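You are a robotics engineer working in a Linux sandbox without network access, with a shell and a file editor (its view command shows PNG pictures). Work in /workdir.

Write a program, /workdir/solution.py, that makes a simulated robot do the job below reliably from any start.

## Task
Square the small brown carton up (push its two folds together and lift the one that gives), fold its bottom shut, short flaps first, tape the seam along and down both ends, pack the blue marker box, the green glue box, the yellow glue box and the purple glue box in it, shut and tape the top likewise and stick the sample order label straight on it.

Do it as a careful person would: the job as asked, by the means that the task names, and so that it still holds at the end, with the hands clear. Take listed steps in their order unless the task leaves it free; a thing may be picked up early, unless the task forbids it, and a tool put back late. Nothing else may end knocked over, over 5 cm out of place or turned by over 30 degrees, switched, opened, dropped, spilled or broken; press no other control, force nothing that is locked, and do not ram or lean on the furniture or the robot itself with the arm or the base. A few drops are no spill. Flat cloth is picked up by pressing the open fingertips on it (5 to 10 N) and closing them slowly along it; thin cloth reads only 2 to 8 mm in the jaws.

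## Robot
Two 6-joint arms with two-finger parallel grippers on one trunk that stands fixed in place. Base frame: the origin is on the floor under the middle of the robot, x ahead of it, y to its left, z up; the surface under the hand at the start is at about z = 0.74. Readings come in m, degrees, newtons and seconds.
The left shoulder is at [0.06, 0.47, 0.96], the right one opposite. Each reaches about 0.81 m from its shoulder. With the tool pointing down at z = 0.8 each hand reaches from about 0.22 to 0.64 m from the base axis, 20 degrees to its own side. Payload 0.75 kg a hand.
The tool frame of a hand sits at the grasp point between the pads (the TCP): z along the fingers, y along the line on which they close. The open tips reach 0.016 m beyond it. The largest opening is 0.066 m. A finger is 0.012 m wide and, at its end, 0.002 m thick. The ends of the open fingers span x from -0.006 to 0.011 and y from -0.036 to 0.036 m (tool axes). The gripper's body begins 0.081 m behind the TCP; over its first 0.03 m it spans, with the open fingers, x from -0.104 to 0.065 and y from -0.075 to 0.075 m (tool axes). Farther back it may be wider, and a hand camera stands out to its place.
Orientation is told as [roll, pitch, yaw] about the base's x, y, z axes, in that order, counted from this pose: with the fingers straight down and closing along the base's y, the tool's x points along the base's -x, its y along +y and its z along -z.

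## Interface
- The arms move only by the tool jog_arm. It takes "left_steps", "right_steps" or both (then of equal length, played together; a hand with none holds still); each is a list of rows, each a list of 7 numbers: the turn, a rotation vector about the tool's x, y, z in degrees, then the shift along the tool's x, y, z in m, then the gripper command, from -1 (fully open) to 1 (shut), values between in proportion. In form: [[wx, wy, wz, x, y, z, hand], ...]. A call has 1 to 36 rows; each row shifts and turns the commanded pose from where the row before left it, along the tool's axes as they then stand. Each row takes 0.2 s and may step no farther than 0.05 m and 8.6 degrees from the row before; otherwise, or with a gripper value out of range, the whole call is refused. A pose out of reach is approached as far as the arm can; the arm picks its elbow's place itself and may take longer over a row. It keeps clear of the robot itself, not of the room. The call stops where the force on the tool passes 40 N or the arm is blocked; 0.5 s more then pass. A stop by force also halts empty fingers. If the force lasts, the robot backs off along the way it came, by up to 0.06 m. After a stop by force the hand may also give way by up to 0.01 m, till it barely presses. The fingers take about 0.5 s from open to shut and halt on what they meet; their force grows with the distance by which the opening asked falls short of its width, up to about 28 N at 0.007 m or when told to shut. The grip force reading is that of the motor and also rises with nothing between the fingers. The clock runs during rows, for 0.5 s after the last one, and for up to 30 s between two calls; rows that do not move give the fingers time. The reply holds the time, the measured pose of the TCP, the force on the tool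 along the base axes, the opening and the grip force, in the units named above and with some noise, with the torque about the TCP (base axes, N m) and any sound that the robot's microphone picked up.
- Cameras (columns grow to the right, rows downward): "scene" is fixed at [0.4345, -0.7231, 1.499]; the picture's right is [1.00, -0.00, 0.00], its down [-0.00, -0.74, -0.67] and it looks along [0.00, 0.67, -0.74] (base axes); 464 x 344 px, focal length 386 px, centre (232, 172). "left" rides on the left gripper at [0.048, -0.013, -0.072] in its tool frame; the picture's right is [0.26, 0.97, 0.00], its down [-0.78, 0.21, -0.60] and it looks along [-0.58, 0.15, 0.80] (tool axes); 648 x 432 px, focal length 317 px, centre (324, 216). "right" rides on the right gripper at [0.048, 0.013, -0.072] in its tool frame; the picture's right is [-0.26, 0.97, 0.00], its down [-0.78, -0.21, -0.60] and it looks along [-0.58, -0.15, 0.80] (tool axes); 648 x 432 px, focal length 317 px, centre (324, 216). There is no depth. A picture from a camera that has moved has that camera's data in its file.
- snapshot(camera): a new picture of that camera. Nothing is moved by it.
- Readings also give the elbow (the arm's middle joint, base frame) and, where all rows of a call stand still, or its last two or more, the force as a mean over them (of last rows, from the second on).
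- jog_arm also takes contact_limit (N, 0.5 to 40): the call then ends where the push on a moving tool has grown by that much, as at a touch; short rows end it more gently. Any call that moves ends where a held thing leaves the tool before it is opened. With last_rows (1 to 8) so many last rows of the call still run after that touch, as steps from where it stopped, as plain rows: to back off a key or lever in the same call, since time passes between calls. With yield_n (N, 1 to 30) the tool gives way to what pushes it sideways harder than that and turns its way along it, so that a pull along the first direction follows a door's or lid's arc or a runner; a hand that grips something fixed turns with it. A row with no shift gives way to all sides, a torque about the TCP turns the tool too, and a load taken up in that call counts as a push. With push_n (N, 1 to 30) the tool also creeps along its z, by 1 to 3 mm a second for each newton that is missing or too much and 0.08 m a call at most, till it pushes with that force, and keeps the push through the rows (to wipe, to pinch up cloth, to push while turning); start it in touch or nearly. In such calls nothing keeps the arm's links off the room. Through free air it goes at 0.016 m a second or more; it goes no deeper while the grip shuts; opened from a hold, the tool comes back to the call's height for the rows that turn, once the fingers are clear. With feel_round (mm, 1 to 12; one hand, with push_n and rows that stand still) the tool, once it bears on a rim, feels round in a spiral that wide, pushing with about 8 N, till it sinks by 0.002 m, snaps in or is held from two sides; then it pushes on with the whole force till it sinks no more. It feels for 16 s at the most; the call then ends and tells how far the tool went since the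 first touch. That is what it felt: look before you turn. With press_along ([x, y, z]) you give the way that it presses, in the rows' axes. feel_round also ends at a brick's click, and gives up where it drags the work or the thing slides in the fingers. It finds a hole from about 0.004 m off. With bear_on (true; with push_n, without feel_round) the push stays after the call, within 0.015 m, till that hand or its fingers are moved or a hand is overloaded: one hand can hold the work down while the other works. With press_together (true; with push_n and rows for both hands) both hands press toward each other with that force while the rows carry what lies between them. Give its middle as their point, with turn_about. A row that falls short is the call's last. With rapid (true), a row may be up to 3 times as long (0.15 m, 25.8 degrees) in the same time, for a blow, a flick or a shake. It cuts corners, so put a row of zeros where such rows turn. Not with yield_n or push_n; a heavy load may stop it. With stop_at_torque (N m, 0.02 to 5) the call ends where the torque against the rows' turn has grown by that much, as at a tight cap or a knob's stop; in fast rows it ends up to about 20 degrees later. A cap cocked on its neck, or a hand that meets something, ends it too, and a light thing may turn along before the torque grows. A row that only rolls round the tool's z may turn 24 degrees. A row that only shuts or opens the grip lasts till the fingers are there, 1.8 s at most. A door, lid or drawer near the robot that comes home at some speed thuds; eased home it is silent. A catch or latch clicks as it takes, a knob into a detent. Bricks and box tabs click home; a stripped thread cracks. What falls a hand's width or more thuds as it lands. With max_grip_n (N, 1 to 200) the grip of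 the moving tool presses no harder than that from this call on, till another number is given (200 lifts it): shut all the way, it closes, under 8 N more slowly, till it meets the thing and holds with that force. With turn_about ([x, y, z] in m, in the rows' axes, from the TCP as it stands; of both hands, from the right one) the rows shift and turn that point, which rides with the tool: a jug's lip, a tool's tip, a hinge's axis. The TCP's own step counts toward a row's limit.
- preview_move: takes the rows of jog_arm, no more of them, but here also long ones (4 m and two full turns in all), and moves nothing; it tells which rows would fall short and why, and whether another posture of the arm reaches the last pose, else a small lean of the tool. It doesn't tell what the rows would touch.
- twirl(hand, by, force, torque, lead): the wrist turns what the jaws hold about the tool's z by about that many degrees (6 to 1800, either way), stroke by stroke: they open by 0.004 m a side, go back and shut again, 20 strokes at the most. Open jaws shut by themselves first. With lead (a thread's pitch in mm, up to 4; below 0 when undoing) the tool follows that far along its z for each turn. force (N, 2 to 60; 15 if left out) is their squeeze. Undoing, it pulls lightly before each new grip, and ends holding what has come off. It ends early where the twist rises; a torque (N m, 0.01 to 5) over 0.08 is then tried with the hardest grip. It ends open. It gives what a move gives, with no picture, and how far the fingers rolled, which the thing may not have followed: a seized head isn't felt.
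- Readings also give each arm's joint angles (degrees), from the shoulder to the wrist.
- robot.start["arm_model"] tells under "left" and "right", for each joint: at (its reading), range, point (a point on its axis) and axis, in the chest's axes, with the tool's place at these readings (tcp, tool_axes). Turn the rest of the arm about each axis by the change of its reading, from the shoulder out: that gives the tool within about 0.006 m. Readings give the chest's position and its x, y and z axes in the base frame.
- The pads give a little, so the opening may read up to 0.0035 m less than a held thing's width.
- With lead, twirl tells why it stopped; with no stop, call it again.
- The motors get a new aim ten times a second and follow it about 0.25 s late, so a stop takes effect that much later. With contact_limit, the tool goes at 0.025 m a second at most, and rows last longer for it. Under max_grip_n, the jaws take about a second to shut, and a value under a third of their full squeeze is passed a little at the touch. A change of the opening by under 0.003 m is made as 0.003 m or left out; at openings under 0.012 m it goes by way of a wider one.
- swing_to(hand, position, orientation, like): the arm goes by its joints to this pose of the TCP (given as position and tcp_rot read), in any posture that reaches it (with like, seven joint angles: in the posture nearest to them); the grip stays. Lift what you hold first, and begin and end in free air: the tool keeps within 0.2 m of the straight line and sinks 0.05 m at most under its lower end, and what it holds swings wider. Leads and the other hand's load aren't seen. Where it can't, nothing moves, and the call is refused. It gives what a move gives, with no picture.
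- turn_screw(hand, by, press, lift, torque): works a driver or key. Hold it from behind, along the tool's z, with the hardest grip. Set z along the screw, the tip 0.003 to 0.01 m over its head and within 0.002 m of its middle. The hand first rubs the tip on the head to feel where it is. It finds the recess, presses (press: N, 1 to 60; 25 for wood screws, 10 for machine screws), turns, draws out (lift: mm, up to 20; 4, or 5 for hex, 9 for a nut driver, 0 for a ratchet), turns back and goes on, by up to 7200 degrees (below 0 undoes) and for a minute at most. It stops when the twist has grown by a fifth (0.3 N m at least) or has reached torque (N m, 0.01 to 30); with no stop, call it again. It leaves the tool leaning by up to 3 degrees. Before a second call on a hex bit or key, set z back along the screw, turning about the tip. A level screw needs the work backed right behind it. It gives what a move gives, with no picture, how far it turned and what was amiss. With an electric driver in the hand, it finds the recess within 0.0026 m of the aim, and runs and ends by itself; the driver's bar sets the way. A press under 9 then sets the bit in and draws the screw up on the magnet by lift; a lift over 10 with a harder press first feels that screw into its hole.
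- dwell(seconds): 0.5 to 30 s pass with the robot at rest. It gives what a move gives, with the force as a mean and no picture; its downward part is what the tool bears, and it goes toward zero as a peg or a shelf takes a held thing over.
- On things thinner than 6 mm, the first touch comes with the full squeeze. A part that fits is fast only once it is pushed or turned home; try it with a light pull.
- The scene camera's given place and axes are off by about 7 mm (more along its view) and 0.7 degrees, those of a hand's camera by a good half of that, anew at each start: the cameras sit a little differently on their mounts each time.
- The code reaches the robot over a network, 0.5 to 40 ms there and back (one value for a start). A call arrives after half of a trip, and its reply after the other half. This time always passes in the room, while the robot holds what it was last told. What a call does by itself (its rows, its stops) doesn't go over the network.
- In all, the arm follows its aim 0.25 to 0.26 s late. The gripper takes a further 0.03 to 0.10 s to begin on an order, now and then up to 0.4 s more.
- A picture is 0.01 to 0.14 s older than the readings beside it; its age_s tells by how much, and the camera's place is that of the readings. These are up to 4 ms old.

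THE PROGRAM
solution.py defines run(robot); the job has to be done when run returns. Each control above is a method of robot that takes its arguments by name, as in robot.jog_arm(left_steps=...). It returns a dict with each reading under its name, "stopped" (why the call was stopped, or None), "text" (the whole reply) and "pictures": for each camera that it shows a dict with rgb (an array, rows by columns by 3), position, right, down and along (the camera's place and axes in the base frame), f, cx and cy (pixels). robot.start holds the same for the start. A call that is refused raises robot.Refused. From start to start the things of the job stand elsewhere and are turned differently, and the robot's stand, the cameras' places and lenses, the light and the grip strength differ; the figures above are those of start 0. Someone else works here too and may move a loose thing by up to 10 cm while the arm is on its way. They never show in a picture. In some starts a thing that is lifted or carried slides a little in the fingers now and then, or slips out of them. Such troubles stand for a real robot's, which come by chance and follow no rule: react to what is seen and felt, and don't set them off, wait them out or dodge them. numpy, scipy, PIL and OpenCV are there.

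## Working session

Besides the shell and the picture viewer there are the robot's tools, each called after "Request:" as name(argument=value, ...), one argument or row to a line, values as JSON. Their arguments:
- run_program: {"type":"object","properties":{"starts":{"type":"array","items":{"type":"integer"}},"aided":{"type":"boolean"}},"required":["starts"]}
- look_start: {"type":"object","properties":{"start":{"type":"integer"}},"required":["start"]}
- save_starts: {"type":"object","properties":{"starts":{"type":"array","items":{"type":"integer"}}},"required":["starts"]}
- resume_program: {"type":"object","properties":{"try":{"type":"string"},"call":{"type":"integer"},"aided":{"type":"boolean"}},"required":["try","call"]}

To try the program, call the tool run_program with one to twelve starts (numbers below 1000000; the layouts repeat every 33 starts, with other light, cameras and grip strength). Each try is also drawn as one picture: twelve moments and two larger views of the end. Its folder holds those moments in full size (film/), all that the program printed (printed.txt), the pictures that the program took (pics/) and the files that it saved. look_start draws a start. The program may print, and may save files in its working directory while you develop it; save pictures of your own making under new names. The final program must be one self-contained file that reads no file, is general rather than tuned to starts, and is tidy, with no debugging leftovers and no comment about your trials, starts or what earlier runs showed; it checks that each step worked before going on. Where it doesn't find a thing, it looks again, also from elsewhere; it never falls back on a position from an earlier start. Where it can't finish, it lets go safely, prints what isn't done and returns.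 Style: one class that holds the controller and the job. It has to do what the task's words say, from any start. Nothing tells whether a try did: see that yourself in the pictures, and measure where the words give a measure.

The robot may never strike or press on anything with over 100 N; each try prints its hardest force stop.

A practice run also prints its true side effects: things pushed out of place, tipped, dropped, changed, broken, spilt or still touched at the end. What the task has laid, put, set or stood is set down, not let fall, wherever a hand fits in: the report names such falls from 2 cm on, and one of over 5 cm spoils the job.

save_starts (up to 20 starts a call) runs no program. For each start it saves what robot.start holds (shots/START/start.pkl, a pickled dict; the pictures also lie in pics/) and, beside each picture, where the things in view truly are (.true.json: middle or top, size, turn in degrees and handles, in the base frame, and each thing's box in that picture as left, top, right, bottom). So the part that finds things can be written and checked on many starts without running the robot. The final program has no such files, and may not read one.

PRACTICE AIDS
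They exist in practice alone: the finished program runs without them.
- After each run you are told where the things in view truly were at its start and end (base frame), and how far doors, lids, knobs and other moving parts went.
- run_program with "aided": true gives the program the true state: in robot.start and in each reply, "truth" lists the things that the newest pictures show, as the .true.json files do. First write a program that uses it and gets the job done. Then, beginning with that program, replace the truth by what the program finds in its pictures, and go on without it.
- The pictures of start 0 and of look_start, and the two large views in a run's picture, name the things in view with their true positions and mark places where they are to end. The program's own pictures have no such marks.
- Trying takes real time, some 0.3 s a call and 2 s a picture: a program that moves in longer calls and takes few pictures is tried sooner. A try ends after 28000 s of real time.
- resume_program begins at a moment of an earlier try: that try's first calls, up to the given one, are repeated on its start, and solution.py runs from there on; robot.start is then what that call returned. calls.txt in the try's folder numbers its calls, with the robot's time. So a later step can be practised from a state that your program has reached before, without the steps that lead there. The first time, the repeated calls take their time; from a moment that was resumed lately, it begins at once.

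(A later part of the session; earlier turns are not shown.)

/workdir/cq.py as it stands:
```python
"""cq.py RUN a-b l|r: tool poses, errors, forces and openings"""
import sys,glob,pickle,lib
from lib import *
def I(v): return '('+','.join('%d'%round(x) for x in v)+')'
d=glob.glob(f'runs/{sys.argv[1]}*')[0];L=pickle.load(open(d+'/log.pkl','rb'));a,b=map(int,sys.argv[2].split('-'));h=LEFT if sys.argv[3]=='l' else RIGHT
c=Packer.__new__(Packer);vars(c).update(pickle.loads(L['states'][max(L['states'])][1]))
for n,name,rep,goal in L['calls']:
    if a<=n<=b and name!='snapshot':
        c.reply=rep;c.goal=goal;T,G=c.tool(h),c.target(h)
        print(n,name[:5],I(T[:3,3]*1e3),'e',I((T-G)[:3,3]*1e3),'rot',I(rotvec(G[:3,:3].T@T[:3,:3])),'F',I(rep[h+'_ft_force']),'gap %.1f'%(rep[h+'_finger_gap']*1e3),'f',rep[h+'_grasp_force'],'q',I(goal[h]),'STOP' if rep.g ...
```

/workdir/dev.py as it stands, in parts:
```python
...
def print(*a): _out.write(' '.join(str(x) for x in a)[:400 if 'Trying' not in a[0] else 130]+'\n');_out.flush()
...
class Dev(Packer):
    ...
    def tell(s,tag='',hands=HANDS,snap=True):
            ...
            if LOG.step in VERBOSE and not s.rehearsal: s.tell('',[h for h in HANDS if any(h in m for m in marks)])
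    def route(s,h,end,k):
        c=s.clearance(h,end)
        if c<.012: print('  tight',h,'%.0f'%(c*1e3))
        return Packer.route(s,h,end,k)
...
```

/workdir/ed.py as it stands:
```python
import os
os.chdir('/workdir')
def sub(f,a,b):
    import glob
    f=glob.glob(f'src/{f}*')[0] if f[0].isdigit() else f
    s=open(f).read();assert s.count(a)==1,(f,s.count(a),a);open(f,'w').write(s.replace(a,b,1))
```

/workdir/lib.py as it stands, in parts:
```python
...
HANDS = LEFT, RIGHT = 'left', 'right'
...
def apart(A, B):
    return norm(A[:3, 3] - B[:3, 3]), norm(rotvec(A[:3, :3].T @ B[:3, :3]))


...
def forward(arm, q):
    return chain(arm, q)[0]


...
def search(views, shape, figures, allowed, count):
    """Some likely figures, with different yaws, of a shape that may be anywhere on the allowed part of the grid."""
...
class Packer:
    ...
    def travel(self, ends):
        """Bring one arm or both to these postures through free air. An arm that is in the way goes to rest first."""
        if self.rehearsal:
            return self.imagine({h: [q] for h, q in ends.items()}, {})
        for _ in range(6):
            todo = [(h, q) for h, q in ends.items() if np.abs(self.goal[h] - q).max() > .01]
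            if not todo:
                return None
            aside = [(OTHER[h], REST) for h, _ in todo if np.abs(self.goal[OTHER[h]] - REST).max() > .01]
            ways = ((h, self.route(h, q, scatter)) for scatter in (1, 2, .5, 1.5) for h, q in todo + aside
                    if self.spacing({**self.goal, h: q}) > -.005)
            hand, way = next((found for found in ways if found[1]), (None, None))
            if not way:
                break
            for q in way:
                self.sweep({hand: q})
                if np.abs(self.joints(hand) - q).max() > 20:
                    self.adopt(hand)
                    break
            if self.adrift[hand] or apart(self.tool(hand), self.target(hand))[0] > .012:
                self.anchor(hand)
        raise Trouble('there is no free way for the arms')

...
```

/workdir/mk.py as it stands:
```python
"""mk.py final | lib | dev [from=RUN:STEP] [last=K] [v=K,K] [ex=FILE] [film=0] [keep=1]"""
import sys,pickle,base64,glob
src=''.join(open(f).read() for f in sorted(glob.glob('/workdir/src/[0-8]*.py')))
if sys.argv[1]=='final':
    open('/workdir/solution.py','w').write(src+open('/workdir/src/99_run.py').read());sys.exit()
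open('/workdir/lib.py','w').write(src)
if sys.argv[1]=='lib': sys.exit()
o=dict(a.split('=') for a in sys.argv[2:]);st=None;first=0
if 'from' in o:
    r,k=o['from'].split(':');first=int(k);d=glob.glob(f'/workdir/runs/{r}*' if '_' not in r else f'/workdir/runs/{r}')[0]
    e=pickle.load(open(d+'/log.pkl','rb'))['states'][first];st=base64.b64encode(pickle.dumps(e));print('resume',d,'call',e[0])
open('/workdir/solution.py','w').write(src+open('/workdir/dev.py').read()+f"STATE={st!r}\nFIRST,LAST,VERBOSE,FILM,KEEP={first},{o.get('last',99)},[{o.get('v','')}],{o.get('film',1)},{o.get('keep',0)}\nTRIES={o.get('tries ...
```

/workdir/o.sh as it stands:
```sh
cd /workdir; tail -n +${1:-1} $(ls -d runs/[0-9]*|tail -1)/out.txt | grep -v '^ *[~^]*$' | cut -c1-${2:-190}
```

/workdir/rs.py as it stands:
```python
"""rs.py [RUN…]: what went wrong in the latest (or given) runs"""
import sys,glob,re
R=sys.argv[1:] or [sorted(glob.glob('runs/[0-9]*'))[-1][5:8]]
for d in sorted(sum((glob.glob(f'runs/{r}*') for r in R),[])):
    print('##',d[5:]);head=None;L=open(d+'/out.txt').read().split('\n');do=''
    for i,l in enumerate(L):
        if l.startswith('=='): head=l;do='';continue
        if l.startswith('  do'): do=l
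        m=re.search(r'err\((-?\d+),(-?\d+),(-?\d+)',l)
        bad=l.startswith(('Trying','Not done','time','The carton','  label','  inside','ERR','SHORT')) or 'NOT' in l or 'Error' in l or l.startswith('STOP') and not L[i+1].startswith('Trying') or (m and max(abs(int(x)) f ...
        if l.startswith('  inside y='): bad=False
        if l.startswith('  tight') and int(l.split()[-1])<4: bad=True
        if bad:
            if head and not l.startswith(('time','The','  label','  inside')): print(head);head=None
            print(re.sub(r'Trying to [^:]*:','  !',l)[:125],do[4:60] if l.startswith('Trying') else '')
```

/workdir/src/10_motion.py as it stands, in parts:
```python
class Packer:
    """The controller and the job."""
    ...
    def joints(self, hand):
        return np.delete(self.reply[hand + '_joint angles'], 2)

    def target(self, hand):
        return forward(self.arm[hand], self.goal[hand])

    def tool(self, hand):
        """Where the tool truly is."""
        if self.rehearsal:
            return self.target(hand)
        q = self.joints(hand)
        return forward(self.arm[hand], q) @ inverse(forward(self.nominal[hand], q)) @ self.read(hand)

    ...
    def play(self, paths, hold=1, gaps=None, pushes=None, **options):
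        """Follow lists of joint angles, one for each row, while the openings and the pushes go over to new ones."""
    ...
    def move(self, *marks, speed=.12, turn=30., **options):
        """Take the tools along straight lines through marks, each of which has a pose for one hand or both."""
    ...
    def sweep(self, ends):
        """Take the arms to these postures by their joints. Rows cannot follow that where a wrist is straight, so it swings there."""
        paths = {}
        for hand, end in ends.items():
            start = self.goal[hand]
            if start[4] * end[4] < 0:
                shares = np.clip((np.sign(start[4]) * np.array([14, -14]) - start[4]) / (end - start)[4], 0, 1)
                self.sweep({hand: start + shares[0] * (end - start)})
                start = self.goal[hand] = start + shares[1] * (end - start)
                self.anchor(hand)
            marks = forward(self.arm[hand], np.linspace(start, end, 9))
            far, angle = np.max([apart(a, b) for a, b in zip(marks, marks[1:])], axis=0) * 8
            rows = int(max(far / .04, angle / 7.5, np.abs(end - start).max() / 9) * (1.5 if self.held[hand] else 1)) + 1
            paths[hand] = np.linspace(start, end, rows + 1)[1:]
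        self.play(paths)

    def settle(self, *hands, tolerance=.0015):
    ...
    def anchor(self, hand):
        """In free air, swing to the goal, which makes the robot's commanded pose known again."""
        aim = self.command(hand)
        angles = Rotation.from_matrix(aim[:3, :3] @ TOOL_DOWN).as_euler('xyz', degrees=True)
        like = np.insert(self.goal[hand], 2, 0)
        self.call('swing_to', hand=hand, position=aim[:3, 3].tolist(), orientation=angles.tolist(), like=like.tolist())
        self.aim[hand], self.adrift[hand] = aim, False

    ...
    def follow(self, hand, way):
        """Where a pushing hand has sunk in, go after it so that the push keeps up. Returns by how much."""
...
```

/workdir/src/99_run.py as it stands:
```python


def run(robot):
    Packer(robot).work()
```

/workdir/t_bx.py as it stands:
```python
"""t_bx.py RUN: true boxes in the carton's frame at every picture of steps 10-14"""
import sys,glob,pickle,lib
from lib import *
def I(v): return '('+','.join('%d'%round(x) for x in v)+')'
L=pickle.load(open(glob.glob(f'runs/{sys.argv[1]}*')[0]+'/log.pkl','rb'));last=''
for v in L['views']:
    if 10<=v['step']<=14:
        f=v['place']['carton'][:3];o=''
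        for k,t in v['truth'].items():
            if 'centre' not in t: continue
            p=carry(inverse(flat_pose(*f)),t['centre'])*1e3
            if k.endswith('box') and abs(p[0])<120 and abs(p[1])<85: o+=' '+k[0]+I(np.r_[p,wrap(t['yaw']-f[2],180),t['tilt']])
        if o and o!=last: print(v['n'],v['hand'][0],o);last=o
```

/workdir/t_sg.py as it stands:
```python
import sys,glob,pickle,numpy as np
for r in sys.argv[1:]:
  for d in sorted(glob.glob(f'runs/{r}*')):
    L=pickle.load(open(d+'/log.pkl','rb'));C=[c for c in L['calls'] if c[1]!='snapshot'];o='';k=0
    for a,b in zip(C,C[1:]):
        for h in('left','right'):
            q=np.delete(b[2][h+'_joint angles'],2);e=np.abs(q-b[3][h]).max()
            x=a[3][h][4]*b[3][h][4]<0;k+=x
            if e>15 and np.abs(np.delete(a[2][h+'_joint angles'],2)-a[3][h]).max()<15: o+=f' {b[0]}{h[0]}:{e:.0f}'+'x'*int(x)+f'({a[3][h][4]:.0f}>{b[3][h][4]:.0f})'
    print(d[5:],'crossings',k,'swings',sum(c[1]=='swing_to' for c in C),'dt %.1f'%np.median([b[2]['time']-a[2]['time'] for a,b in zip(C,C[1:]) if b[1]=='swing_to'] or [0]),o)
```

```bash
cd /workdir && sed -i "s/            p=carry(inverse(flat_pose(\*f)),t\['centre'\])\*1e3/            if 'centre' not in t: continue\n&/" t_bx.py && python3 t_bx.py 106_start128 | head -8; python3 cq.py 106_start128 296-315 l | cut -c1-100; python3 ov.py 106_start128 299:held,301:held,316 3 0.66
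```

```text
301 l  y(4,13,242,0,21)
316 l  y(-33,59,25,14,7)
328 s  y(-31,46,25,13,7)
335 l  y(-30,56,24,12,6)
342 l  y(-30,49,24,12,6)
344 s  y(-30,47,24,13,6)
351 l  y(-31,56,23,13,5)
357 l  y(-29,48,23,12,5)
296 jog_a (456,565,762) e (-1,1,-2) rot (0,0,0) F (2,0,2) gap 65.8 f 0.1 q (-13,31,107,0,42,-99) 
297 jog_a (455,565,760) e (-1,1,-4) rot (0,0,0) F (0,-1,5) gap 51.8 f 12.1 q (-13,31,107,0,42,-99) 
298 jog_a (455,565,828) e (-1,1,-6) rot (1,0,0) F (0,0,-5) gap 51.8 f 12.2 q (-13,22,105,0,53,-99) 
300 jog_a (384,41,990) e (2,1,-11) rot (0,1,0) F (-6,9,-3) gap 51.8 f 12.6 q (61,41,41,-21,99,38) 
303 jog_a (394,70,818) e (-1,2,-10) rot (0,1,0) F (1,-1,1) gap 51.8 f 12.3 q (56,50,57,-14,84,38) 
304 jog_a (394,69,819) e (-1,2,-9) rot (-1,1,0) F (2,-3,-3) gap 51.8 f 12.6 q (56,50,57,-14,84,38) 
305 jog_a (394,68,827) e (-1,1,-1) rot (0,0,0) F (0,0,-3) gap 51.8 f 12.3 q (56,50,57,-14,84,38) 
306 jog_a (397,65,784) e (2,-2,6) rot (0,-1,0) F (-4,7,11) gap 51.8 f 16.0 q (56,55,58,-15,78,39) 
307 jog_a (395,67,774) e (0,0,-4) rot (0,0,0) F (3,-2,1) gap 58.8 f 0.2 q (56,55,58,-15,78,39) 
308 jog_a (385,39,991) e (3,-1,-10) rot (0,1,0) F (0,2,-3) gap 58.4 f 0.2 q (61,41,40,-21,99,38) 
309 jog_a (385,33,987) e (3,-1,-9) rot (0,1,0) F (-7,8,-3) gap 0.0 f 25.8 q (55,45,32,-2,104,33) 
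310 jog_a (383,37,807) e (1,2,-9) rot (0,1,0) F (1,-2,2) gap 0.0 f 26.0 q (55,48,61,-2,72,34) 
311 jog_a (383,36,767) e (1,2,-9) rot (0,1,0) F (1,-1,1) gap 0.0 f 26.1 q (55,52,62,-2,67,34) 
312 jog_a (390,56,766) e (-2,0,-9) rot (0,1,0) F (-6,5,1) gap 0.0 f 25.6 q (55,53,61,-11,72,38) 
313 jog_a (382,35,984) e (0,1,-12) rot (0,1,0) F (-7,9,-3) gap 0.0 f 25.7 q (55,45,32,-2,104,33) 
314 jog_a (380,70,1075) e (4,-1,-12) rot (-1,0,-1) F (5,-6,2) gap 65.8 f 0.2 q (43,23,56,23,89,93) 
315 swing (378,71,1085) e (2,1,-2) rot (0,0,-1) F (7,-6,4) gap 65.8 f 0.1 q (43,23,56,23,89,93) 
```

View /workdir/v/a.png

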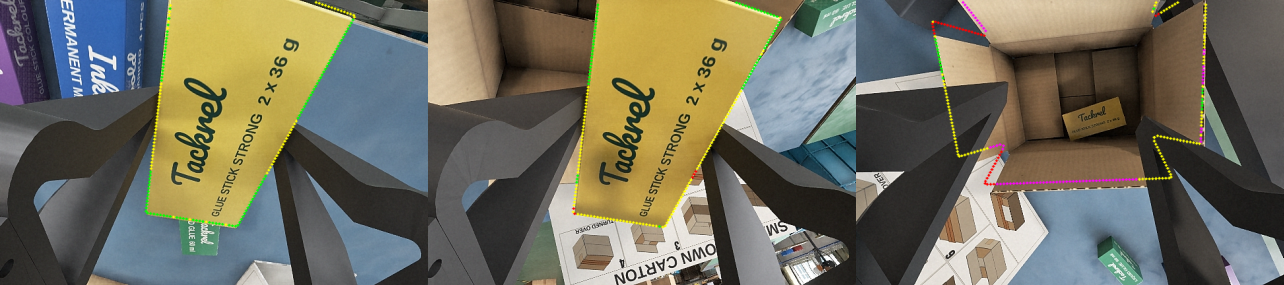

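```bash
cd /workdir && python3 - <<'E'
from ed import *
sub('20',"apart(self.tool(hand), self.target(hand))[0] > .012:","apart(self.tool(hand), self.target(hand))[0] > .007:")
sub('dev.py',"""    def route(s,h,end,k):""","""    def follow(s,*a):
        f=Packer.follow(s,*a);s.tell(f'follow {f*1e3:.0f}',[RIGHT]);return f
    def route(s,h,end,k):""")
sub('rs.py',"        if l.startswith('  tight')","""        if ' follow ' in l and 'roller' in l: print('  far',re.search(r'follow \\d+',l)[0],re.search(r'roller\\S+',l)[0])
        if l.startswith('  inside') and not l.startswith('  inside b'): bad=False
        if l.startswith('  tight')""")
E
python3 mk.py dev tries=6
```

```text
(no output)
```

Request:
run_program(
  starts=[109,112,114,117],
  aided=true,
)

```text
start 109: the program ran to its end; ended at 1153 s after 606 calls; force stops 0; side effects: none; picture: runs/110_start109/film.png
truly, at the start (base frame, m): small brown carton middle [0.514, -0.007, 0.742], turned -90.0 degrees; blue marker box middle [0.581, 0.208, 0.76], turned -157.0 degrees; small brown carton inside top [0.47, -0.007, 0.828], turned -90.0 degrees; green glue box middle [0.377, 0.303, 0.761], turned -11.0 degrees; yellow glue box middle [0.364, 0.178, 0.754], turned 53.0 degrees; purple glue box middle [0.322, -0.038, 0.754], turned -84.0 degrees; sample order label middle [0.476, -0.377, 0.815], turned -103.0 degrees; small brown carton back bottom flap middle [0.419, -0.176, 0.752], turned to 0.0 degrees (shut 90.0, open 0.0); small brown carton right bottom flap middle [0.423, -0.211, 0.745], turned to -0.0 degrees (shut 90.0, open 0.0); small brown carton front bottom flap middle [0.421, -0.006, 0.742], turned to 0.0 degrees (shut 90.0, open 0.0); small brown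 carton left bottom flap middle [0.425, 0.029, 0.749], turned to 0.0 degrees (shut 90.0, open 0.0); small brown carton back wall middle [0.513, -0.177, 0.752], turned to 178.0 degrees (shut 90.0, open 0.0); small brown carton left wall middle [0.515, 0.028, 0.749], turned to 2.0 degrees (shut 90.0, open 0.0); small brown carton back top flap middle [0.607, -0.177, 0.752], turned to 0.0 degrees (shut 90.0, open 0.0); small brown carton right top flap middle [0.603, -0.213, 0.745], turned to -0.0 degrees (shut 90.0, open 0.0); label feeder middle [0.501, -0.383, 0.777], turned -103.0 degrees
truly, at the end (base frame, m): small brown carton middle [0.342, -0.124, 0.792], turned 157.0 degrees; sample order label middle [0.354, -0.082, 0.845], turned -113.0 degrees; label feeder middle [0.501, -0.383, 0.777], turned -103.0 degrees; small brown carton front top flap middle [0.358, -0.084, 0.843], turned to 90.6 degrees (shut 90.0, open 0.0); blue tape gun middle [0.495, -0.584, 0.769], turned -3.0 degrees
truly, parts that move: small brown carton back bottom flap turns from 90 (shut) to 0 (open) degrees: 0 at the start, 0 to 90.6 on the way, 90.2 at the end; small brown carton right bottom flap turns from 90 (shut) to 0 (open) degrees: -0 at the start, -0.2 to 172 on the way, 89.8 at the end; small brown carton front bottom flap turns from 90 (shut) to 0 (open) degrees: 0 at the start, -0.5 to 90.6 on the way, 90.2 at the end; small brown carton left bottom flap turns from 90 (shut) to 0 (open) degrees: 0 at the start, -0.4 to 172 on the way, 89.9 at the end; small brown carton back wall turns from 90 (shut) to 0 (open) degrees: 178 at the start, 46.3 to 178 on the way, 92.3 at the end; small brown carton left wall turns from 90 (shut) to 0 (open) degrees: 2 at the start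, 2 to 133.7 on the way, 87.7 at the end; small brown carton back top flap turns from 90 (shut) to 0 (open) degrees: 0 at the start, -42.6 to 90.6 on the way, 90.5 at the end; small brown carton right top flap turns from 90 (shut) to 0 (open) degrees: -0 at the start, -38 to 172 on the way, 103.9 at the end

start 112: the program ran to its end; ended at 1052 s after 560 calls; force stops 0; side effects: none; picture: runs/110_start112/film.png
truly, at the start (base frame, m): small brown carton middle [0.48, 0.075, 0.742], turned -90.0 degrees; blue marker box middle [0.534, 0.261, 0.76], turned 159.0 degrees; small brown carton inside top [0.435, 0.075, 0.828], turned -90.0 degrees; green glue box middle [0.647, 0.401, 0.761], turned 89.0 degrees; yellow glue box middle [0.415, 0.478, 0.754], turned 133.0 degrees; purple glue box middle [0.543, 0.452, 0.754], turned -76.0 degrees; sample order label middle [0.575, -0.31, 0.815], turned -90.0 degrees; small brown carton back bottom flap middle [0.386, -0.095, 0.752], turned to 0.0 degrees (shut 90.0, open 0.0); small brown carton front bottom flap middle [0.386, 0.075, 0.742], turned to 0.0 degrees (shut 90.0, open 0.0); small brown carton back wall middle [0.48, -0.095, 0.752], turned to 178.0 degrees (shut 90.0, open 0.0); small brown carton left bottom flap middle [0.39, 0.11, 0.749], turned to 0.0 degrees (shut 90.0, open 0.0); small brown carton left wall middle [0.48, 0.11, 0.749], turned to 2.0 degrees (shut 90.0, open 0.0); small brown carton back top flap middle [0.574, -0.095, 0.752], turned to 0.0 degrees (shut 90.0, open 0.0); small brown carton front top flap middle [0.574, 0.075, 0.742], turned to 0.0 degrees (shut 90.0, open 0.0); small brown carton left top flap middle [0.57, 0.11, 0.749], turned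 to 0.0 degrees (shut 90.0, open 0.0); label feeder middle [0.601, -0.31, 0.777], turned -90.0 degrees
truly, at the end (base frame, m): small brown carton middle [0.33, -0.127, 0.792], turned 159.0 degrees; sample order label middle [0.344, -0.082, 0.845], turned -111.0 degrees; blue tape gun middle [0.5, -0.447, 0.769], turned 10.0 degrees; small brown carton front top flap middle [0.345, -0.086, 0.843], turned to 90.6 degrees (shut 90.0, open 0.0); label feeder middle [0.601, -0.31, 0.777], turned -90.0 degrees
truly, parts that move: small brown carton back bottom flap turns from 90 (shut) to 0 (open) degrees: 0 at the start, -0.1 to 90.7 on the way, 90.1 at the end; small brown carton front bottom flap turns from 90 (shut) to 0 (open) degrees: 0 at the start, -0.7 to 90.7 on the way, 90.2 at the end; small brown carton back wall turns from 90 (shut) to 0 (open) degrees: 178 at the start, 45.9 to 178 on the way, 91.8 at the end; small brown carton left bottom flap turns from 90 (shut) to 0 (open) degrees: 0 at the start, 0 to 172 on the way, 89.9 at the end; small brown carton left wall turns from 90 (shut) to 0 (open) degrees: 2 at the start, 2 to 134.1 on the way, 88.2 at the end; small brown carton back top flap turns from 90 (shut) to 0 (open) degrees: 0 at the start, -40.7 to 90.7 on the way, 90.6 at the end; small brown carton front top flap turns from 90 (shut) to 0 (open) degrees: 0 at the start, -39 to 90.6 on the way, 90.6 at the end; small brown carton left top flap turns from 90 (shut) to 0 (open) degrees: 0 at the start, -41.5 to 172 on the way, 103.8 at the end

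start 114: the program ran to its end; ended at 995 s after 534 calls; force stops 0; side effects: none; picture: runs/110_start114/film.png
truly, at the start (base frame, m): small brown carton middle [0.411, 0.04, 0.742], turned -75.0 degrees; blue marker box middle [0.644, 0.133, 0.76], turned -18.0 degrees; small brown carton inside top [0.368, 0.029, 0.828], turned -75.0 degrees; green glue box middle [0.691, 0.393, 0.761], turned -167.0 degrees; yellow glue box middle [0.385, 0.25, 0.754], turned 104.0 degrees; purple glue box middle [0.488, 0.458, 0.754], turned -69.0 degrees; sample order label middle [0.628, -0.34, 0.815], turned -66.0 degrees; small brown carton back bottom flap middle [0.364, -0.148, 0.752], turned to 0.0 degrees (shut 90.0, open 0.0); small brown carton front bottom flap middle [0.32, 0.016, 0.742], turned to 0.0 degrees (shut 90.0, open 0.0); small brown carton left bottom flap middle [0.315, 0.051, 0.749], turned to 0.0 degrees (shut 90.0, open 0.0); small brown carton back wall middle [0.455, -0.124, 0.752], turned to 178.0 degrees (shut 90.0, open 0.0); small brown carton left wall middle [0.402, 0.074, 0.749], turned to 2.0 degrees (shut 90.0, open 0.0); small brown carton back top flap middle [0.546, -0.1, 0.752], turned to 0.0 degrees (shut 90.0, open 0.0); small brown carton front top flap middle [0.502, 0.064, 0.742], turned to 0.0 degrees (shut 90.0, open 0.0); small brown carton left top flap middle [0.489, 0.097, 0.749], turned to 0.0 degrees (shut 90.0, open 0.0)
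truly, at the end (base frame, m): small brown carton middle [0.344, -0.129, 0.792], turned 160.0 degrees; sample order label middle [0.357, -0.085, 0.845], turned -110.0 degrees; small brown carton front top flap middle [0.359, -0.088, 0.843], turned to 90.6 degrees (shut 90.0, open 0.0)
truly, parts that move: small brown carton back bottom flap turns from 90 (shut) to 0 (open) degrees: 0 at the start, 0 to 90.6 on the way, 90.1 at the end; small brown carton front bottom flap turns from 90 (shut) to 0 (open) degrees: 0 at the start, 0 to 90.6 on the way, 90.2 at the end; small brown carton left bottom flap turns from 90 (shut) to 0 (open) degrees: 0 at the start, -0.4 to 172 on the way, 89.9 at the end; small brown carton back wall turns from 90 (shut) to 0 (open) degrees: 178 at the start, 46 to 178 on the way, 92.2 at the end; small brown carton left wall turns from 90 (shut) to 0 (open) degrees: 2 at the start, 2 to 134 on the way, 87.8 at the end; small brown carton back top flap turns from 90 (shut) to 0 (open) degrees: 0 at the start, -41.6 to 90.6 on the way, 90.5 at the end; small brown carton front top flap turns from 90 (shut) to 0 (open) degrees: 0 at the start, -40.5 to 90.6 on the way, 90.6 at the end; small brown carton left top flap turns from 90 (shut) to 0 (open) degrees: 0 at the start, -40.5 to 172 on the way, 103.7 at the end

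start 117: the program ran to its end; ended at 668 s after 381 calls; force stops 0; side effects: none; picture: runs/110_start117/film.png
truly, at the start (base frame, m): small brown carton middle [0.458, -0.087, 0.742], turned -108.0 degrees; blue marker box middle [0.487, 0.144, 0.76], turned -14.0 degrees; small brown carton inside top [0.415, -0.074, 0.828], turned -108.0 degrees; green glue box middle [0.5, 0.256, 0.761], turned 5.0 degrees; yellow glue box middle [0.329, 0.15, 0.754], turned -118.0 degrees; purple glue box middle [0.327, 0.3, 0.754], turned 59.0 degrees; sample order label middle [0.59, -0.379, 0.815], turned -125.0 degrees; small brown carton back bottom flap middle [0.317, -0.22, 0.752], turned to 0.0 degrees (shut 90.0, open 0.0); small brown carton back wall middle [0.406, -0.249, 0.752], turned to 178.0 degrees (shut 90.0, open 0.0); small brown carton front bottom flap middle [0.369, -0.059, 0.742], turned to 0.0 degrees (shut 90.0, open 0.0); small brown carton left bottom flap middle [0.383, -0.026, 0.749], turned to 0.0 degrees (shut 90.0, open 0.0); small brown carton left wall middle [0.469, -0.054, 0.749], turned to 2.0 degrees (shut 90.0, open 0.0); small brown carton back top flap middle [0.495, -0.278, 0.752], turned to 0.0 degrees (shut 90.0, open 0.0); small brown carton front top flap middle [0.547, -0.116, 0.742], turned to 0.0 degrees (shut 90.0, open 0.0); small brown carton left top flap middle [0.554, -0.081, 0.749], turned to 0.0 degrees (shut 90.0, open 0.0); label feeder middle [0.612, -0.394, 0.777], turned -125.0 degrees
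truly, at the end (base frame, m): small brown carton middle [0.339, -0.058, 0.792], turned 154.0 degrees; blue marker box middle [0.531, 0.401, 0.76], turned -90.0 degrees; green glue box middle [0.43, 0.439, 0.761], turned 0.0 degrees; yellow glue box middle [0.401, 0.074, 0.764], turned 154.0 degrees; purple glue box middle [0.286, 0.419, 0.754], turned 0.0 degrees; sample order label middle [0.59, -0.379, 0.815], turned -125.0 degrees; small brown carton back top flap middle [0.417, 0.116, 0.883], turned to -22.6 degrees (shut 90.0, open 0.0); small brown carton front top flap middle [0.334, -0.069, 0.884], turned to -17.1 degrees (shut 90.0, open 0.0); small brown carton right top flap middle [0.252, 0.081, 0.88], turned to -19.0 degrees (shut 90.0, open 0.0); label feeder middle [0.612, -0.394, 0.777], turned -125.0 degrees
truly, parts that move: small brown carton back bottom flap turns from 90 (shut) to 0 (open) degrees: 0 at the start, 0 to 90.6 on the way, 90.4 at the end; small brown carton back wall turns from 90 (shut) to 0 (open) degrees: 178 at the start, 46.7 to 178 on the way, 92.3 at the end; small brown carton front bottom flap turns from 90 (shut) to 0 (open) degrees: 0 at the start, 0 to 90.6 on the way, 90.4 at the end; small brown carton left bottom flap turns from 90 (shut) to 0 (open) degrees: 0 at the start, -0.2 to 172 on the way, 91.4 at the end; small brown carton left wall turns from 90 (shut) to 0 (open) degrees: 2 at the start, 2 to 133.3 on the way, 87.7 at the end; small brown carton back top flap turns from 90 (shut) to 0 (open) degrees: 0 at the start, -44.5 to 2 on the way, -22.6 at the end; small brown carton front top flap turns from 90 (shut) to 0 (open) degrees: 0 at the start, -35.4 to 2.9 on the way, -17.1 at the end; small brown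 carton left top flap turns from 90 (shut) to 0 (open) degrees: 0 at the start, -39.4 to 0 on the way, -19.5 at the end
```

```bash
cd /workdir && python3 rs.py; grep -h "true roller" runs/110*/out.txt
```

```text
## 110_start109
== 1 make room n39 t45
  ! stopped in row 4 (left hand): the held thing left the tool; the commanded pose is now the measured one  carry_off [0, 10, 0, 0] [0]
  far follow 0 roller(139,-4,-39)
  inside b=-9 y(3,59,22,0,1) p(34,-27,21,-88,0) g(-14,-23,25,-88,0) b(-10,-9,66,-90,0) 
  far follow 5 roller(136,8,-41)
  label (-2,-3,-1) 0.99 84 
The carton is packed, taped and labelled. 
time 1152.5 calls 606 
## 110_start112
== 1 make room n39 t45
  see 81 carton  (492,24,-101,2,0,0,0,0) moved(2,-6,-1) err(11,-4,-1) 0.99 381 
== 2 square the carton up n83 t158
  see 114 carton  (506,77,-101,86,0,-2,-1,1) moved(1,-13,-1) err(10,-3,-1) 0.95 327 
== 3 stand it on its top n116 t211
  see 136 carton  (384,-1,-91,90,0,2,2,1) moved(-1,-1,-1) err(8,-1,-1) 0.97 377 
== 4 fold the short bottom flaps n138 t249
  see 151 carton  (369,-47,-19,89,1,100,4,100) moved(-1,3,1) err(8,0,0) 0.92 295 
  far follow 0 roller(130,12,-35)
== 6 tape the bottom n166 t301
  see 221 carton  (368,-45,-18,89,93,100,90,100) moved(2,2,0) err(8,-1,0) 0.98 192 
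== 7 put the gun down n223 t415
  see 232 gun NOT (498,-448,9) moved(0,0,0) err(-2,-3,0) 0.68 89 0.62 71 upended 5 
== 8 turn the carton over n236 t440
  see 260 carton  (382,26,-26,91,2,1,3,-2) moved(2,1,-1) err(10,-1,-1) 0.96 275 
== 12 pack the green box n332 t618
  ! stopped in row 4 (left hand): the held thing left the tool; the commanded pose is now the measured o  pick [180, 22, -10] [0]
  see 353 green  (665,401,89) moved(2,6,0) err(14,0,0) 0.99 87 
  inside b=-10 y(1,58,21,0,0) p(34,-29,21,-88,1) g(-14,-29,25,-88,0) b(-11,-12,66,-88,0) 
== 14 fold the short top flaps n410 t762
  see 424 carton  (371,-47,-20,91,-20,100,-14,100) moved(1,3,0) err(9,-2,0) 0.93 310 
== 15 fold the long top flaps n426 t797
  see 437 carton  (371,-48,-21,90,55,100,57,100) moved(0,-1,-1) err(9,-2,-1) 0.98 370 
  far follow 0 roller(126,3,-36)
== 16 tape the top n439 t819
  see 492 carton  (370,-46,-21,90,86,100,87,100) moved(-1,1,0) err(10,-1,0) 0.99 198 
== 17 put the gun back n494 t931
  see 503 gun NOT (498,-448,9) moved(0,0,0) err(-2,-1,-1) 0.66 87 0.55 71 upright 5 
  label (0,0,0) 0.99 84 
The carton is packed, taped and labelled. 
time 1052.1 calls 560 
## 110_start114
  far follow 0 roller(137,5,-36)
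  inside b=-8 y(1,58,22,0,0) p(34,-29,21,-88,0) g(-14,-27,25,-88,0) b(-8,-6,66,-90,0) 
  far follow 0 roller(134,6,-34)
  label (1,-1,0) 0.99 84 
The carton is packed, taped and labelled. 
time 994.9 calls 534 
## 110_start117
== 1 make room n39 t44
  see 103 carton  (430,-53,-91,2,0,0,0,0) moved(0,-3,-1) err(9,0,0) 0.99 388 
== 2 square the carton up n105 t172
  see 136 carton  (434,1,-91,85,0,0,1,0) moved(2,-14,0) err(8,0,0) 0.97 346 
  far follow 0 roller(129,-1,-35)
== 7 put the gun down n241 t424
  see 250 gun  (573,-588,-11) moved(7,4,0) err(8,6,0) 0.78 118 0.77 117 upended 5 
== 8 turn the carton over n252 t447
  see 278 carton  (382,25,-27,91,2,0,2,-3) moved(2,0,-2) err(9,1,0) 0.97 314 
== 9 spread the top flaps n280 t502
  see 300 carton  (382,21,-26,91,-13,-20,-22,-22) moved(0,-4,1) err(8,0,0) 0.98 303 
== 11 pack the purple box n331 t591
  ! it found no way there; nothing moved  lower [6, 0] [0]
  ! it found no way there; nothing moved  lower [6, 0] [0]
  ! it found no way there; nothing moved  lower [6, 0] [0]
  ! it found no way there; nothing moved  lower [6, 0] [0]
  ! it found no way there; nothing moved  lower [6, 0] [0]
  ! it found no way there; nothing moved  lower [6, 0] [0]
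Not done: pack the purple box; pack the green box; pack the blue box; fold the short top flaps; fold the long top flaps; tape 
time 667.6 calls 381 
  inspect 243 (3,0,-6,0,-2,0) 0.82 179 true roller(6,1,7) centre(6,-1,-1)
  inspect 498 (2,0,-4,0,0,0) 0.85 192 true roller(5,-1,2) centre(5,-1,-1)
  inspect 185 (2,-1,1,1,3,0) 0.72 171 true roller(-5,0,-5) centre(-5,2,-1)
  inspect 457 (3,0,-1,1,1,0) 0.76 172 true roller(-4,1,0) centre(-4,2,-1)
  inspect 185 (0,0,-2,1,0,0) 0.82 192 true roller(4,0,1) centre(4,0,-1)
  inspect 432 (2,1,-3,0,0,0) 0.84 198 true roller(4,3,3) centre(4,2,-1)
  inspect 205 (-1,0,-4,1,1,0) 0.73 159 true roller(-4,2,2) centre(-4,1,0)
```

```bash
cd /workdir && sed -n '/== 11/,$p' runs/110_start117/out.txt | cut -c1-120 | head -14; python3 cq.py 110_start117 338-352 l | cut -c1-130; python3 t_sg.py 110; grep -n swing runs/110_start117/calls.txt | sed -n '1,3p;$p' | cut -c1-300
```

```text
== 11 pack the purple box n331 t591
  do pick [180, 22, 0] [1]
  conf 335 purple (0,1,1) 52 0
  conf 337 purple (1,1,0) 102 0
  inspect 341 (-2,0,2,0,-1,0) 0.99 71 
  do lower [6, 0] [0]
STOP 343 refused
Trying to pack the purple box: it found no way there; nothing moved
STOP 351 refused
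Trying to pack the purple box: it found no way there; nothing moved
STOP 356 refused
Trying to pack the purple box: it found no way there; nothing moved
STOP 360 refused
Trying to pack the purple box: it found no way there; nothing moved
338 jog_a (299,423,763) e (-3,1,-1) rot (0,-1,0) F (-3,0,2) gap 66.0 f 0.1 q (7,23,128,-172,-50,5) 
339 jog_a (300,423,762) e (-1,1,-2) rot (0,0,0) F (-4,0,3) gap 51.6 f 14.9 q (7,23,128,-172,-50,5) 
340 jog_a (301,424,834) e (-1,2,0) rot (0,0,0) F (-1,0,-5) gap 51.6 f 14.3 q (7,11,126,-173,-63,6) 
342 jog_a (566,192,966) e (-2,-2,-1) rot (0,0,0) F (-4,2,-1) gap 51.6 f 14.5 q (22,19,101,-101,-14,-24) 
343 swing (566,192,966) e (0,0,1) rot (0,0,0) F (-4,2,-1) gap 51.6 f 14.5 q (22,19,101,-100,-14,-25) 
344 jog_a (567,192,967) e (0,0,1) rot (0,0,0) F (-4,2,0) gap 51.6 f 14.5 q (22,19,101,-100,-14,-25) 
345 jog_a (567,191,967) e (0,0,1) rot (0,0,0) F (-2,1,0) gap 51.6 f 14.3 q (22,19,101,-100,-14,-25) 
346 jog_a (555,203,984) e (2,0,-7) rot (1,0,0) F (6,-3,-3) gap 51.6 f 14.3 q (22,14,103,-110,-15,-15) 
347 jog_a (555,203,984) e (2,0,-8) rot (1,0,0) F (5,-2,-3) gap 51.6 f 14.2 q (22,14,103,-110,-15,-15) 
348 jog_a (555,203,984) e (1,0,-7) rot (1,0,0) F (4,-3,-4) gap 51.6 f 14.8 q (22,14,103,-110,-15,-15) 
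349 jog_a (555,203,984) e (1,0,-7) rot (1,0,0) F (4,-1,-3) gap 51.6 f 15.1 q (22,14,103,-110,-15,-15) 
350 jog_a (561,206,990) e (3,0,-8) rot (1,0,0) F (1,0,-3) gap 51.6 f 14.9 q (22,14,103,-108,-14,-15) 
351 swing (561,206,990) e (0,0,0) rot (0,0,0) F (1,0,-3) gap 51.6 f 14.9 q (22,15,103,-108,-14,-15) 
352 jog_a (561,206,991) e (0,0,1) rot (0,0,0) F (0,0,-2) gap 51.6 f 14.8 q (22,15,103,-108,-14,-15) 
110_start109 crossings 2 swings 6 dt 0.8 
110_start112 crossings 2 swings 6 dt 0.8 
110_start114 crossings 2 swings 4 dt 1.1 
110_start117 crossings 4 swings 14 dt 0.7 
2:2 3.3 s swing_to
4:4 6.8 s swing_to
256:256 461.6 s swing_to
375:375 667.6 s swing_to
```

```bash
cd /workdir && python3 - <<'E'
from ed import *
sub('10','''        """Take the arms to these postures by their joints. Rows cannot follow that where a wrist is straight, so it swings there."""
        paths = {}
        for hand, end in ends.items():
            start = self.goal[hand]
            if start[4] * end[4] < 0:
                shares = np.clip((np.sign(start[4]) * np.array([14, -14]) - start[4]) / (end - start)[4], 0, 1)
                self.sweep({hand: start + shares[0] * (end - start)})
                start = self.goal[hand] = start + shares[1] * (end - start)
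                self.anchor(hand)
            marks = forward(self.arm[hand], np.linspace(start, end, 9))
            far, angle = np.max([apart(a, b) for a, b in zip(marks, marks[1:])], axis=0) * 8
            rows = int(max(far / .04, angle / 7.5, np.abs(end - start).max() / 9) * (1.5 if self.held[hand] else 1)) + 1
            paths[hand] = np.linspace(start, end, rows + 1)[1:]
        self.play(paths)
''','''        """Take the arms to these postures by their joints. Through the straight wrist, only the joint that bends it may move."""
        paths = {h: [self.goal[h]] for h in ends}
        for hand, end in ends.items():
            path, start, stops = paths[hand], self.goal[hand], [end]
            if start[4] * end[4] < 0:
                straight, bend = start + (end - start) * start[4] / (start - end)[4], HOP * np.sign(start[4]) * np.eye(6)[4]
                stops = [straight + bend] * 3 + [straight - bend] * 2 + stops
            for stop in stops:
                marks = forward(self.arm[hand], np.linspace(path[-1], stop, 9))
                far, angle = np.max([apart(a, b) for a, b in zip(marks, marks[1:])], axis=0) * 8
                rows = int(max(far / .04, angle / 7.5, np.abs(stop - path[-1]).max() / 9) * (1.5 if self.held[hand] else 1)) + 1
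                path += list(np.linspace(path[-1], stop, rows + 1)[1:])
        self.play({h: path[1:] for h, path in paths.items()})
''')
E
cat > ex/k3.py <<'E'
def job(c):
    global HOP
    r=np.random.default_rng(1);base=np.array([10.,-25,85,0,40,0]);HOP=5
    c.sweep({h:base for h in HANDS})
    for h in HANDS: c.anchor(h)
    for HOP in 0,4,7:
        o=f'{HOP}:'
        for k in range(16):
            e={h:base*[1,1,1,0,0,0]+r.uniform(-1,1,6)*[12,10,12,165,0,160]+np.eye(6)[4]*r.uniform(15,80)*-np.sign(c.goal[h][4]) for h in HANDS}
            try: c.sweep(e)
            except Trouble as t: o+=' T'
            for h in HANDS:
                m=np.abs(c.joints(h)-e[h]).max();o+=' %d'%m
                if m>15:
                    try: c.goal[h]=e[h];c.anchor(h)
                    except Trouble: o+='R';c.anchor(h)
        print(o)
E
python3 mk.py dev ex=ex/k3.py film=0
```

```text
(no output)
```

Request:
resume_program(
  try="110_start117",
  call=2,
  aided=true,
)

```text
start 117: the program ran to its end; ended at 481 s after 83 calls; force stops 0; side effects: none; picture: runs/111_start117/film.png
truly, at the start (base frame, m): small brown carton middle [0.458, -0.087, 0.742], turned -108.0 degrees; blue marker box middle [0.487, 0.144, 0.76], turned -14.0 degrees; small brown carton inside top [0.415, -0.074, 0.828], turned -108.0 degrees; green glue box middle [0.5, 0.256, 0.761], turned 5.0 degrees; yellow glue box middle [0.329, 0.15, 0.754], turned -118.0 degrees; purple glue box middle [0.327, 0.3, 0.754], turned 59.0 degrees; sample order label middle [0.59, -0.379, 0.815], turned -125.0 degrees; small brown carton back bottom flap middle [0.317, -0.22, 0.752], turned to 0.0 degrees (shut 90.0, open 0.0); small brown carton back wall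 middle [0.406, -0.249, 0.752], turned to 178.0 degrees (shut 90.0, open 0.0); small brown carton front bottom flap middle [0.369, -0.059, 0.742], turned to 0.0 degrees (shut 90.0, open 0.0); small brown carton left bottom flap middle [0.383, -0.026, 0.749], turned to 0.0 degrees (shut 90.0, open 0.0); small brown carton left wall middle [0.469, -0.054, 0.749], turned to 2.0 degrees (shut 90.0, open 0.0); small brown carton back top flap middle [0.495, -0.278, 0.752], turned to 0.0 degrees (shut 90.0, open 0.0); small brown carton front top flap middle [0.547, -0.116, 0.742], turned to 0.0 degrees (shut 90.0, open 0.0); small brown carton left top flap middle [0.554, -0.081, 0.749], turned to 0.0 degrees (shut 90.0, open 0.0); label feeder middle [0.612, -0.394, 0.777], turned -125.0 degrees
truly, at the end (base frame, m): small brown carton middle [0.458, -0.087, 0.742], turned -108.0 degrees; blue marker box middle [0.487, 0.144, 0.76], turned -14.0 degrees; small brown carton inside top [0.415, -0.074, 0.828], turned -108.0 degrees; green glue box middle [0.5, 0.256, 0.761], turned 5.0 degrees; yellow glue box middle [0.329, 0.15, 0.754], turned -118.0 degrees; purple glue box middle [0.327, 0.3, 0.754], turned 59.0 degrees; sample order label middle [0.59, -0.379, 0.815], turned -125.0 degrees
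truly, parts that move: small brown carton back bottom flap turns from 90 (shut) to 0 (open) degrees: 0 at the start, 0 to 0 on the way, 0 at the end; small brown carton back wall turns from 90 (shut) to 0 (open) degrees: 178 at the start, 178 to 178 on the way, 178 at the end; small brown carton front bottom flap turns from 90 (shut) to 0 (open) degrees: 0 at the start, 0 to 0 on the way, 0 at the end; small brown carton left bottom flap turns from 90 (shut) to 0 (open) degrees: 0 at the start, 0 to 0 on the way, 0 at the end; small brown carton left wall turns from 90 (shut) to 0 (open) degrees: 2 at the start, 2 to 2 on the way, 2 at the end; small brown carton back top flap turns from 90 (shut) to 0 (open) degrees: 0 at the start, 0 to 0 on the way, 0 at the end; small brown carton front top flap turns from 90 (shut) to 0 (open) degrees: 0 at the start, 0 to 0 on the way, 0 at the end; small brown carton left top flap turns from 90 (shut) to 0 (open) degrees: 0 at the start, 0 to 0 on the way, 0 at the end
```

```bash
cd /workdir && ./o.sh | grep -v "^SHORT\|^STOP" | cut -c1-200; ./o.sh | grep -c "^SHORT"
```

```text
0: 0 0 0 0 0 0 0 0 0 0 0 0 0 0 0 0 0 0 0 0 0 0 0 0 0 0 0 0 0 0 0 0
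4: 0 0 0 0 0 1 0 0 0 0 0 0 1 0 2 0 0 1 0 0 0 0 0 0 0 0 0 2 0 0 0 1
7: 0 0 0 1 0 0 0 0 0 0 0 0 1 0 0 2 0 0 0 0 0 1 0 0 1 0 0 0 0 1 0 0
time 481.1 calls 83
0
```

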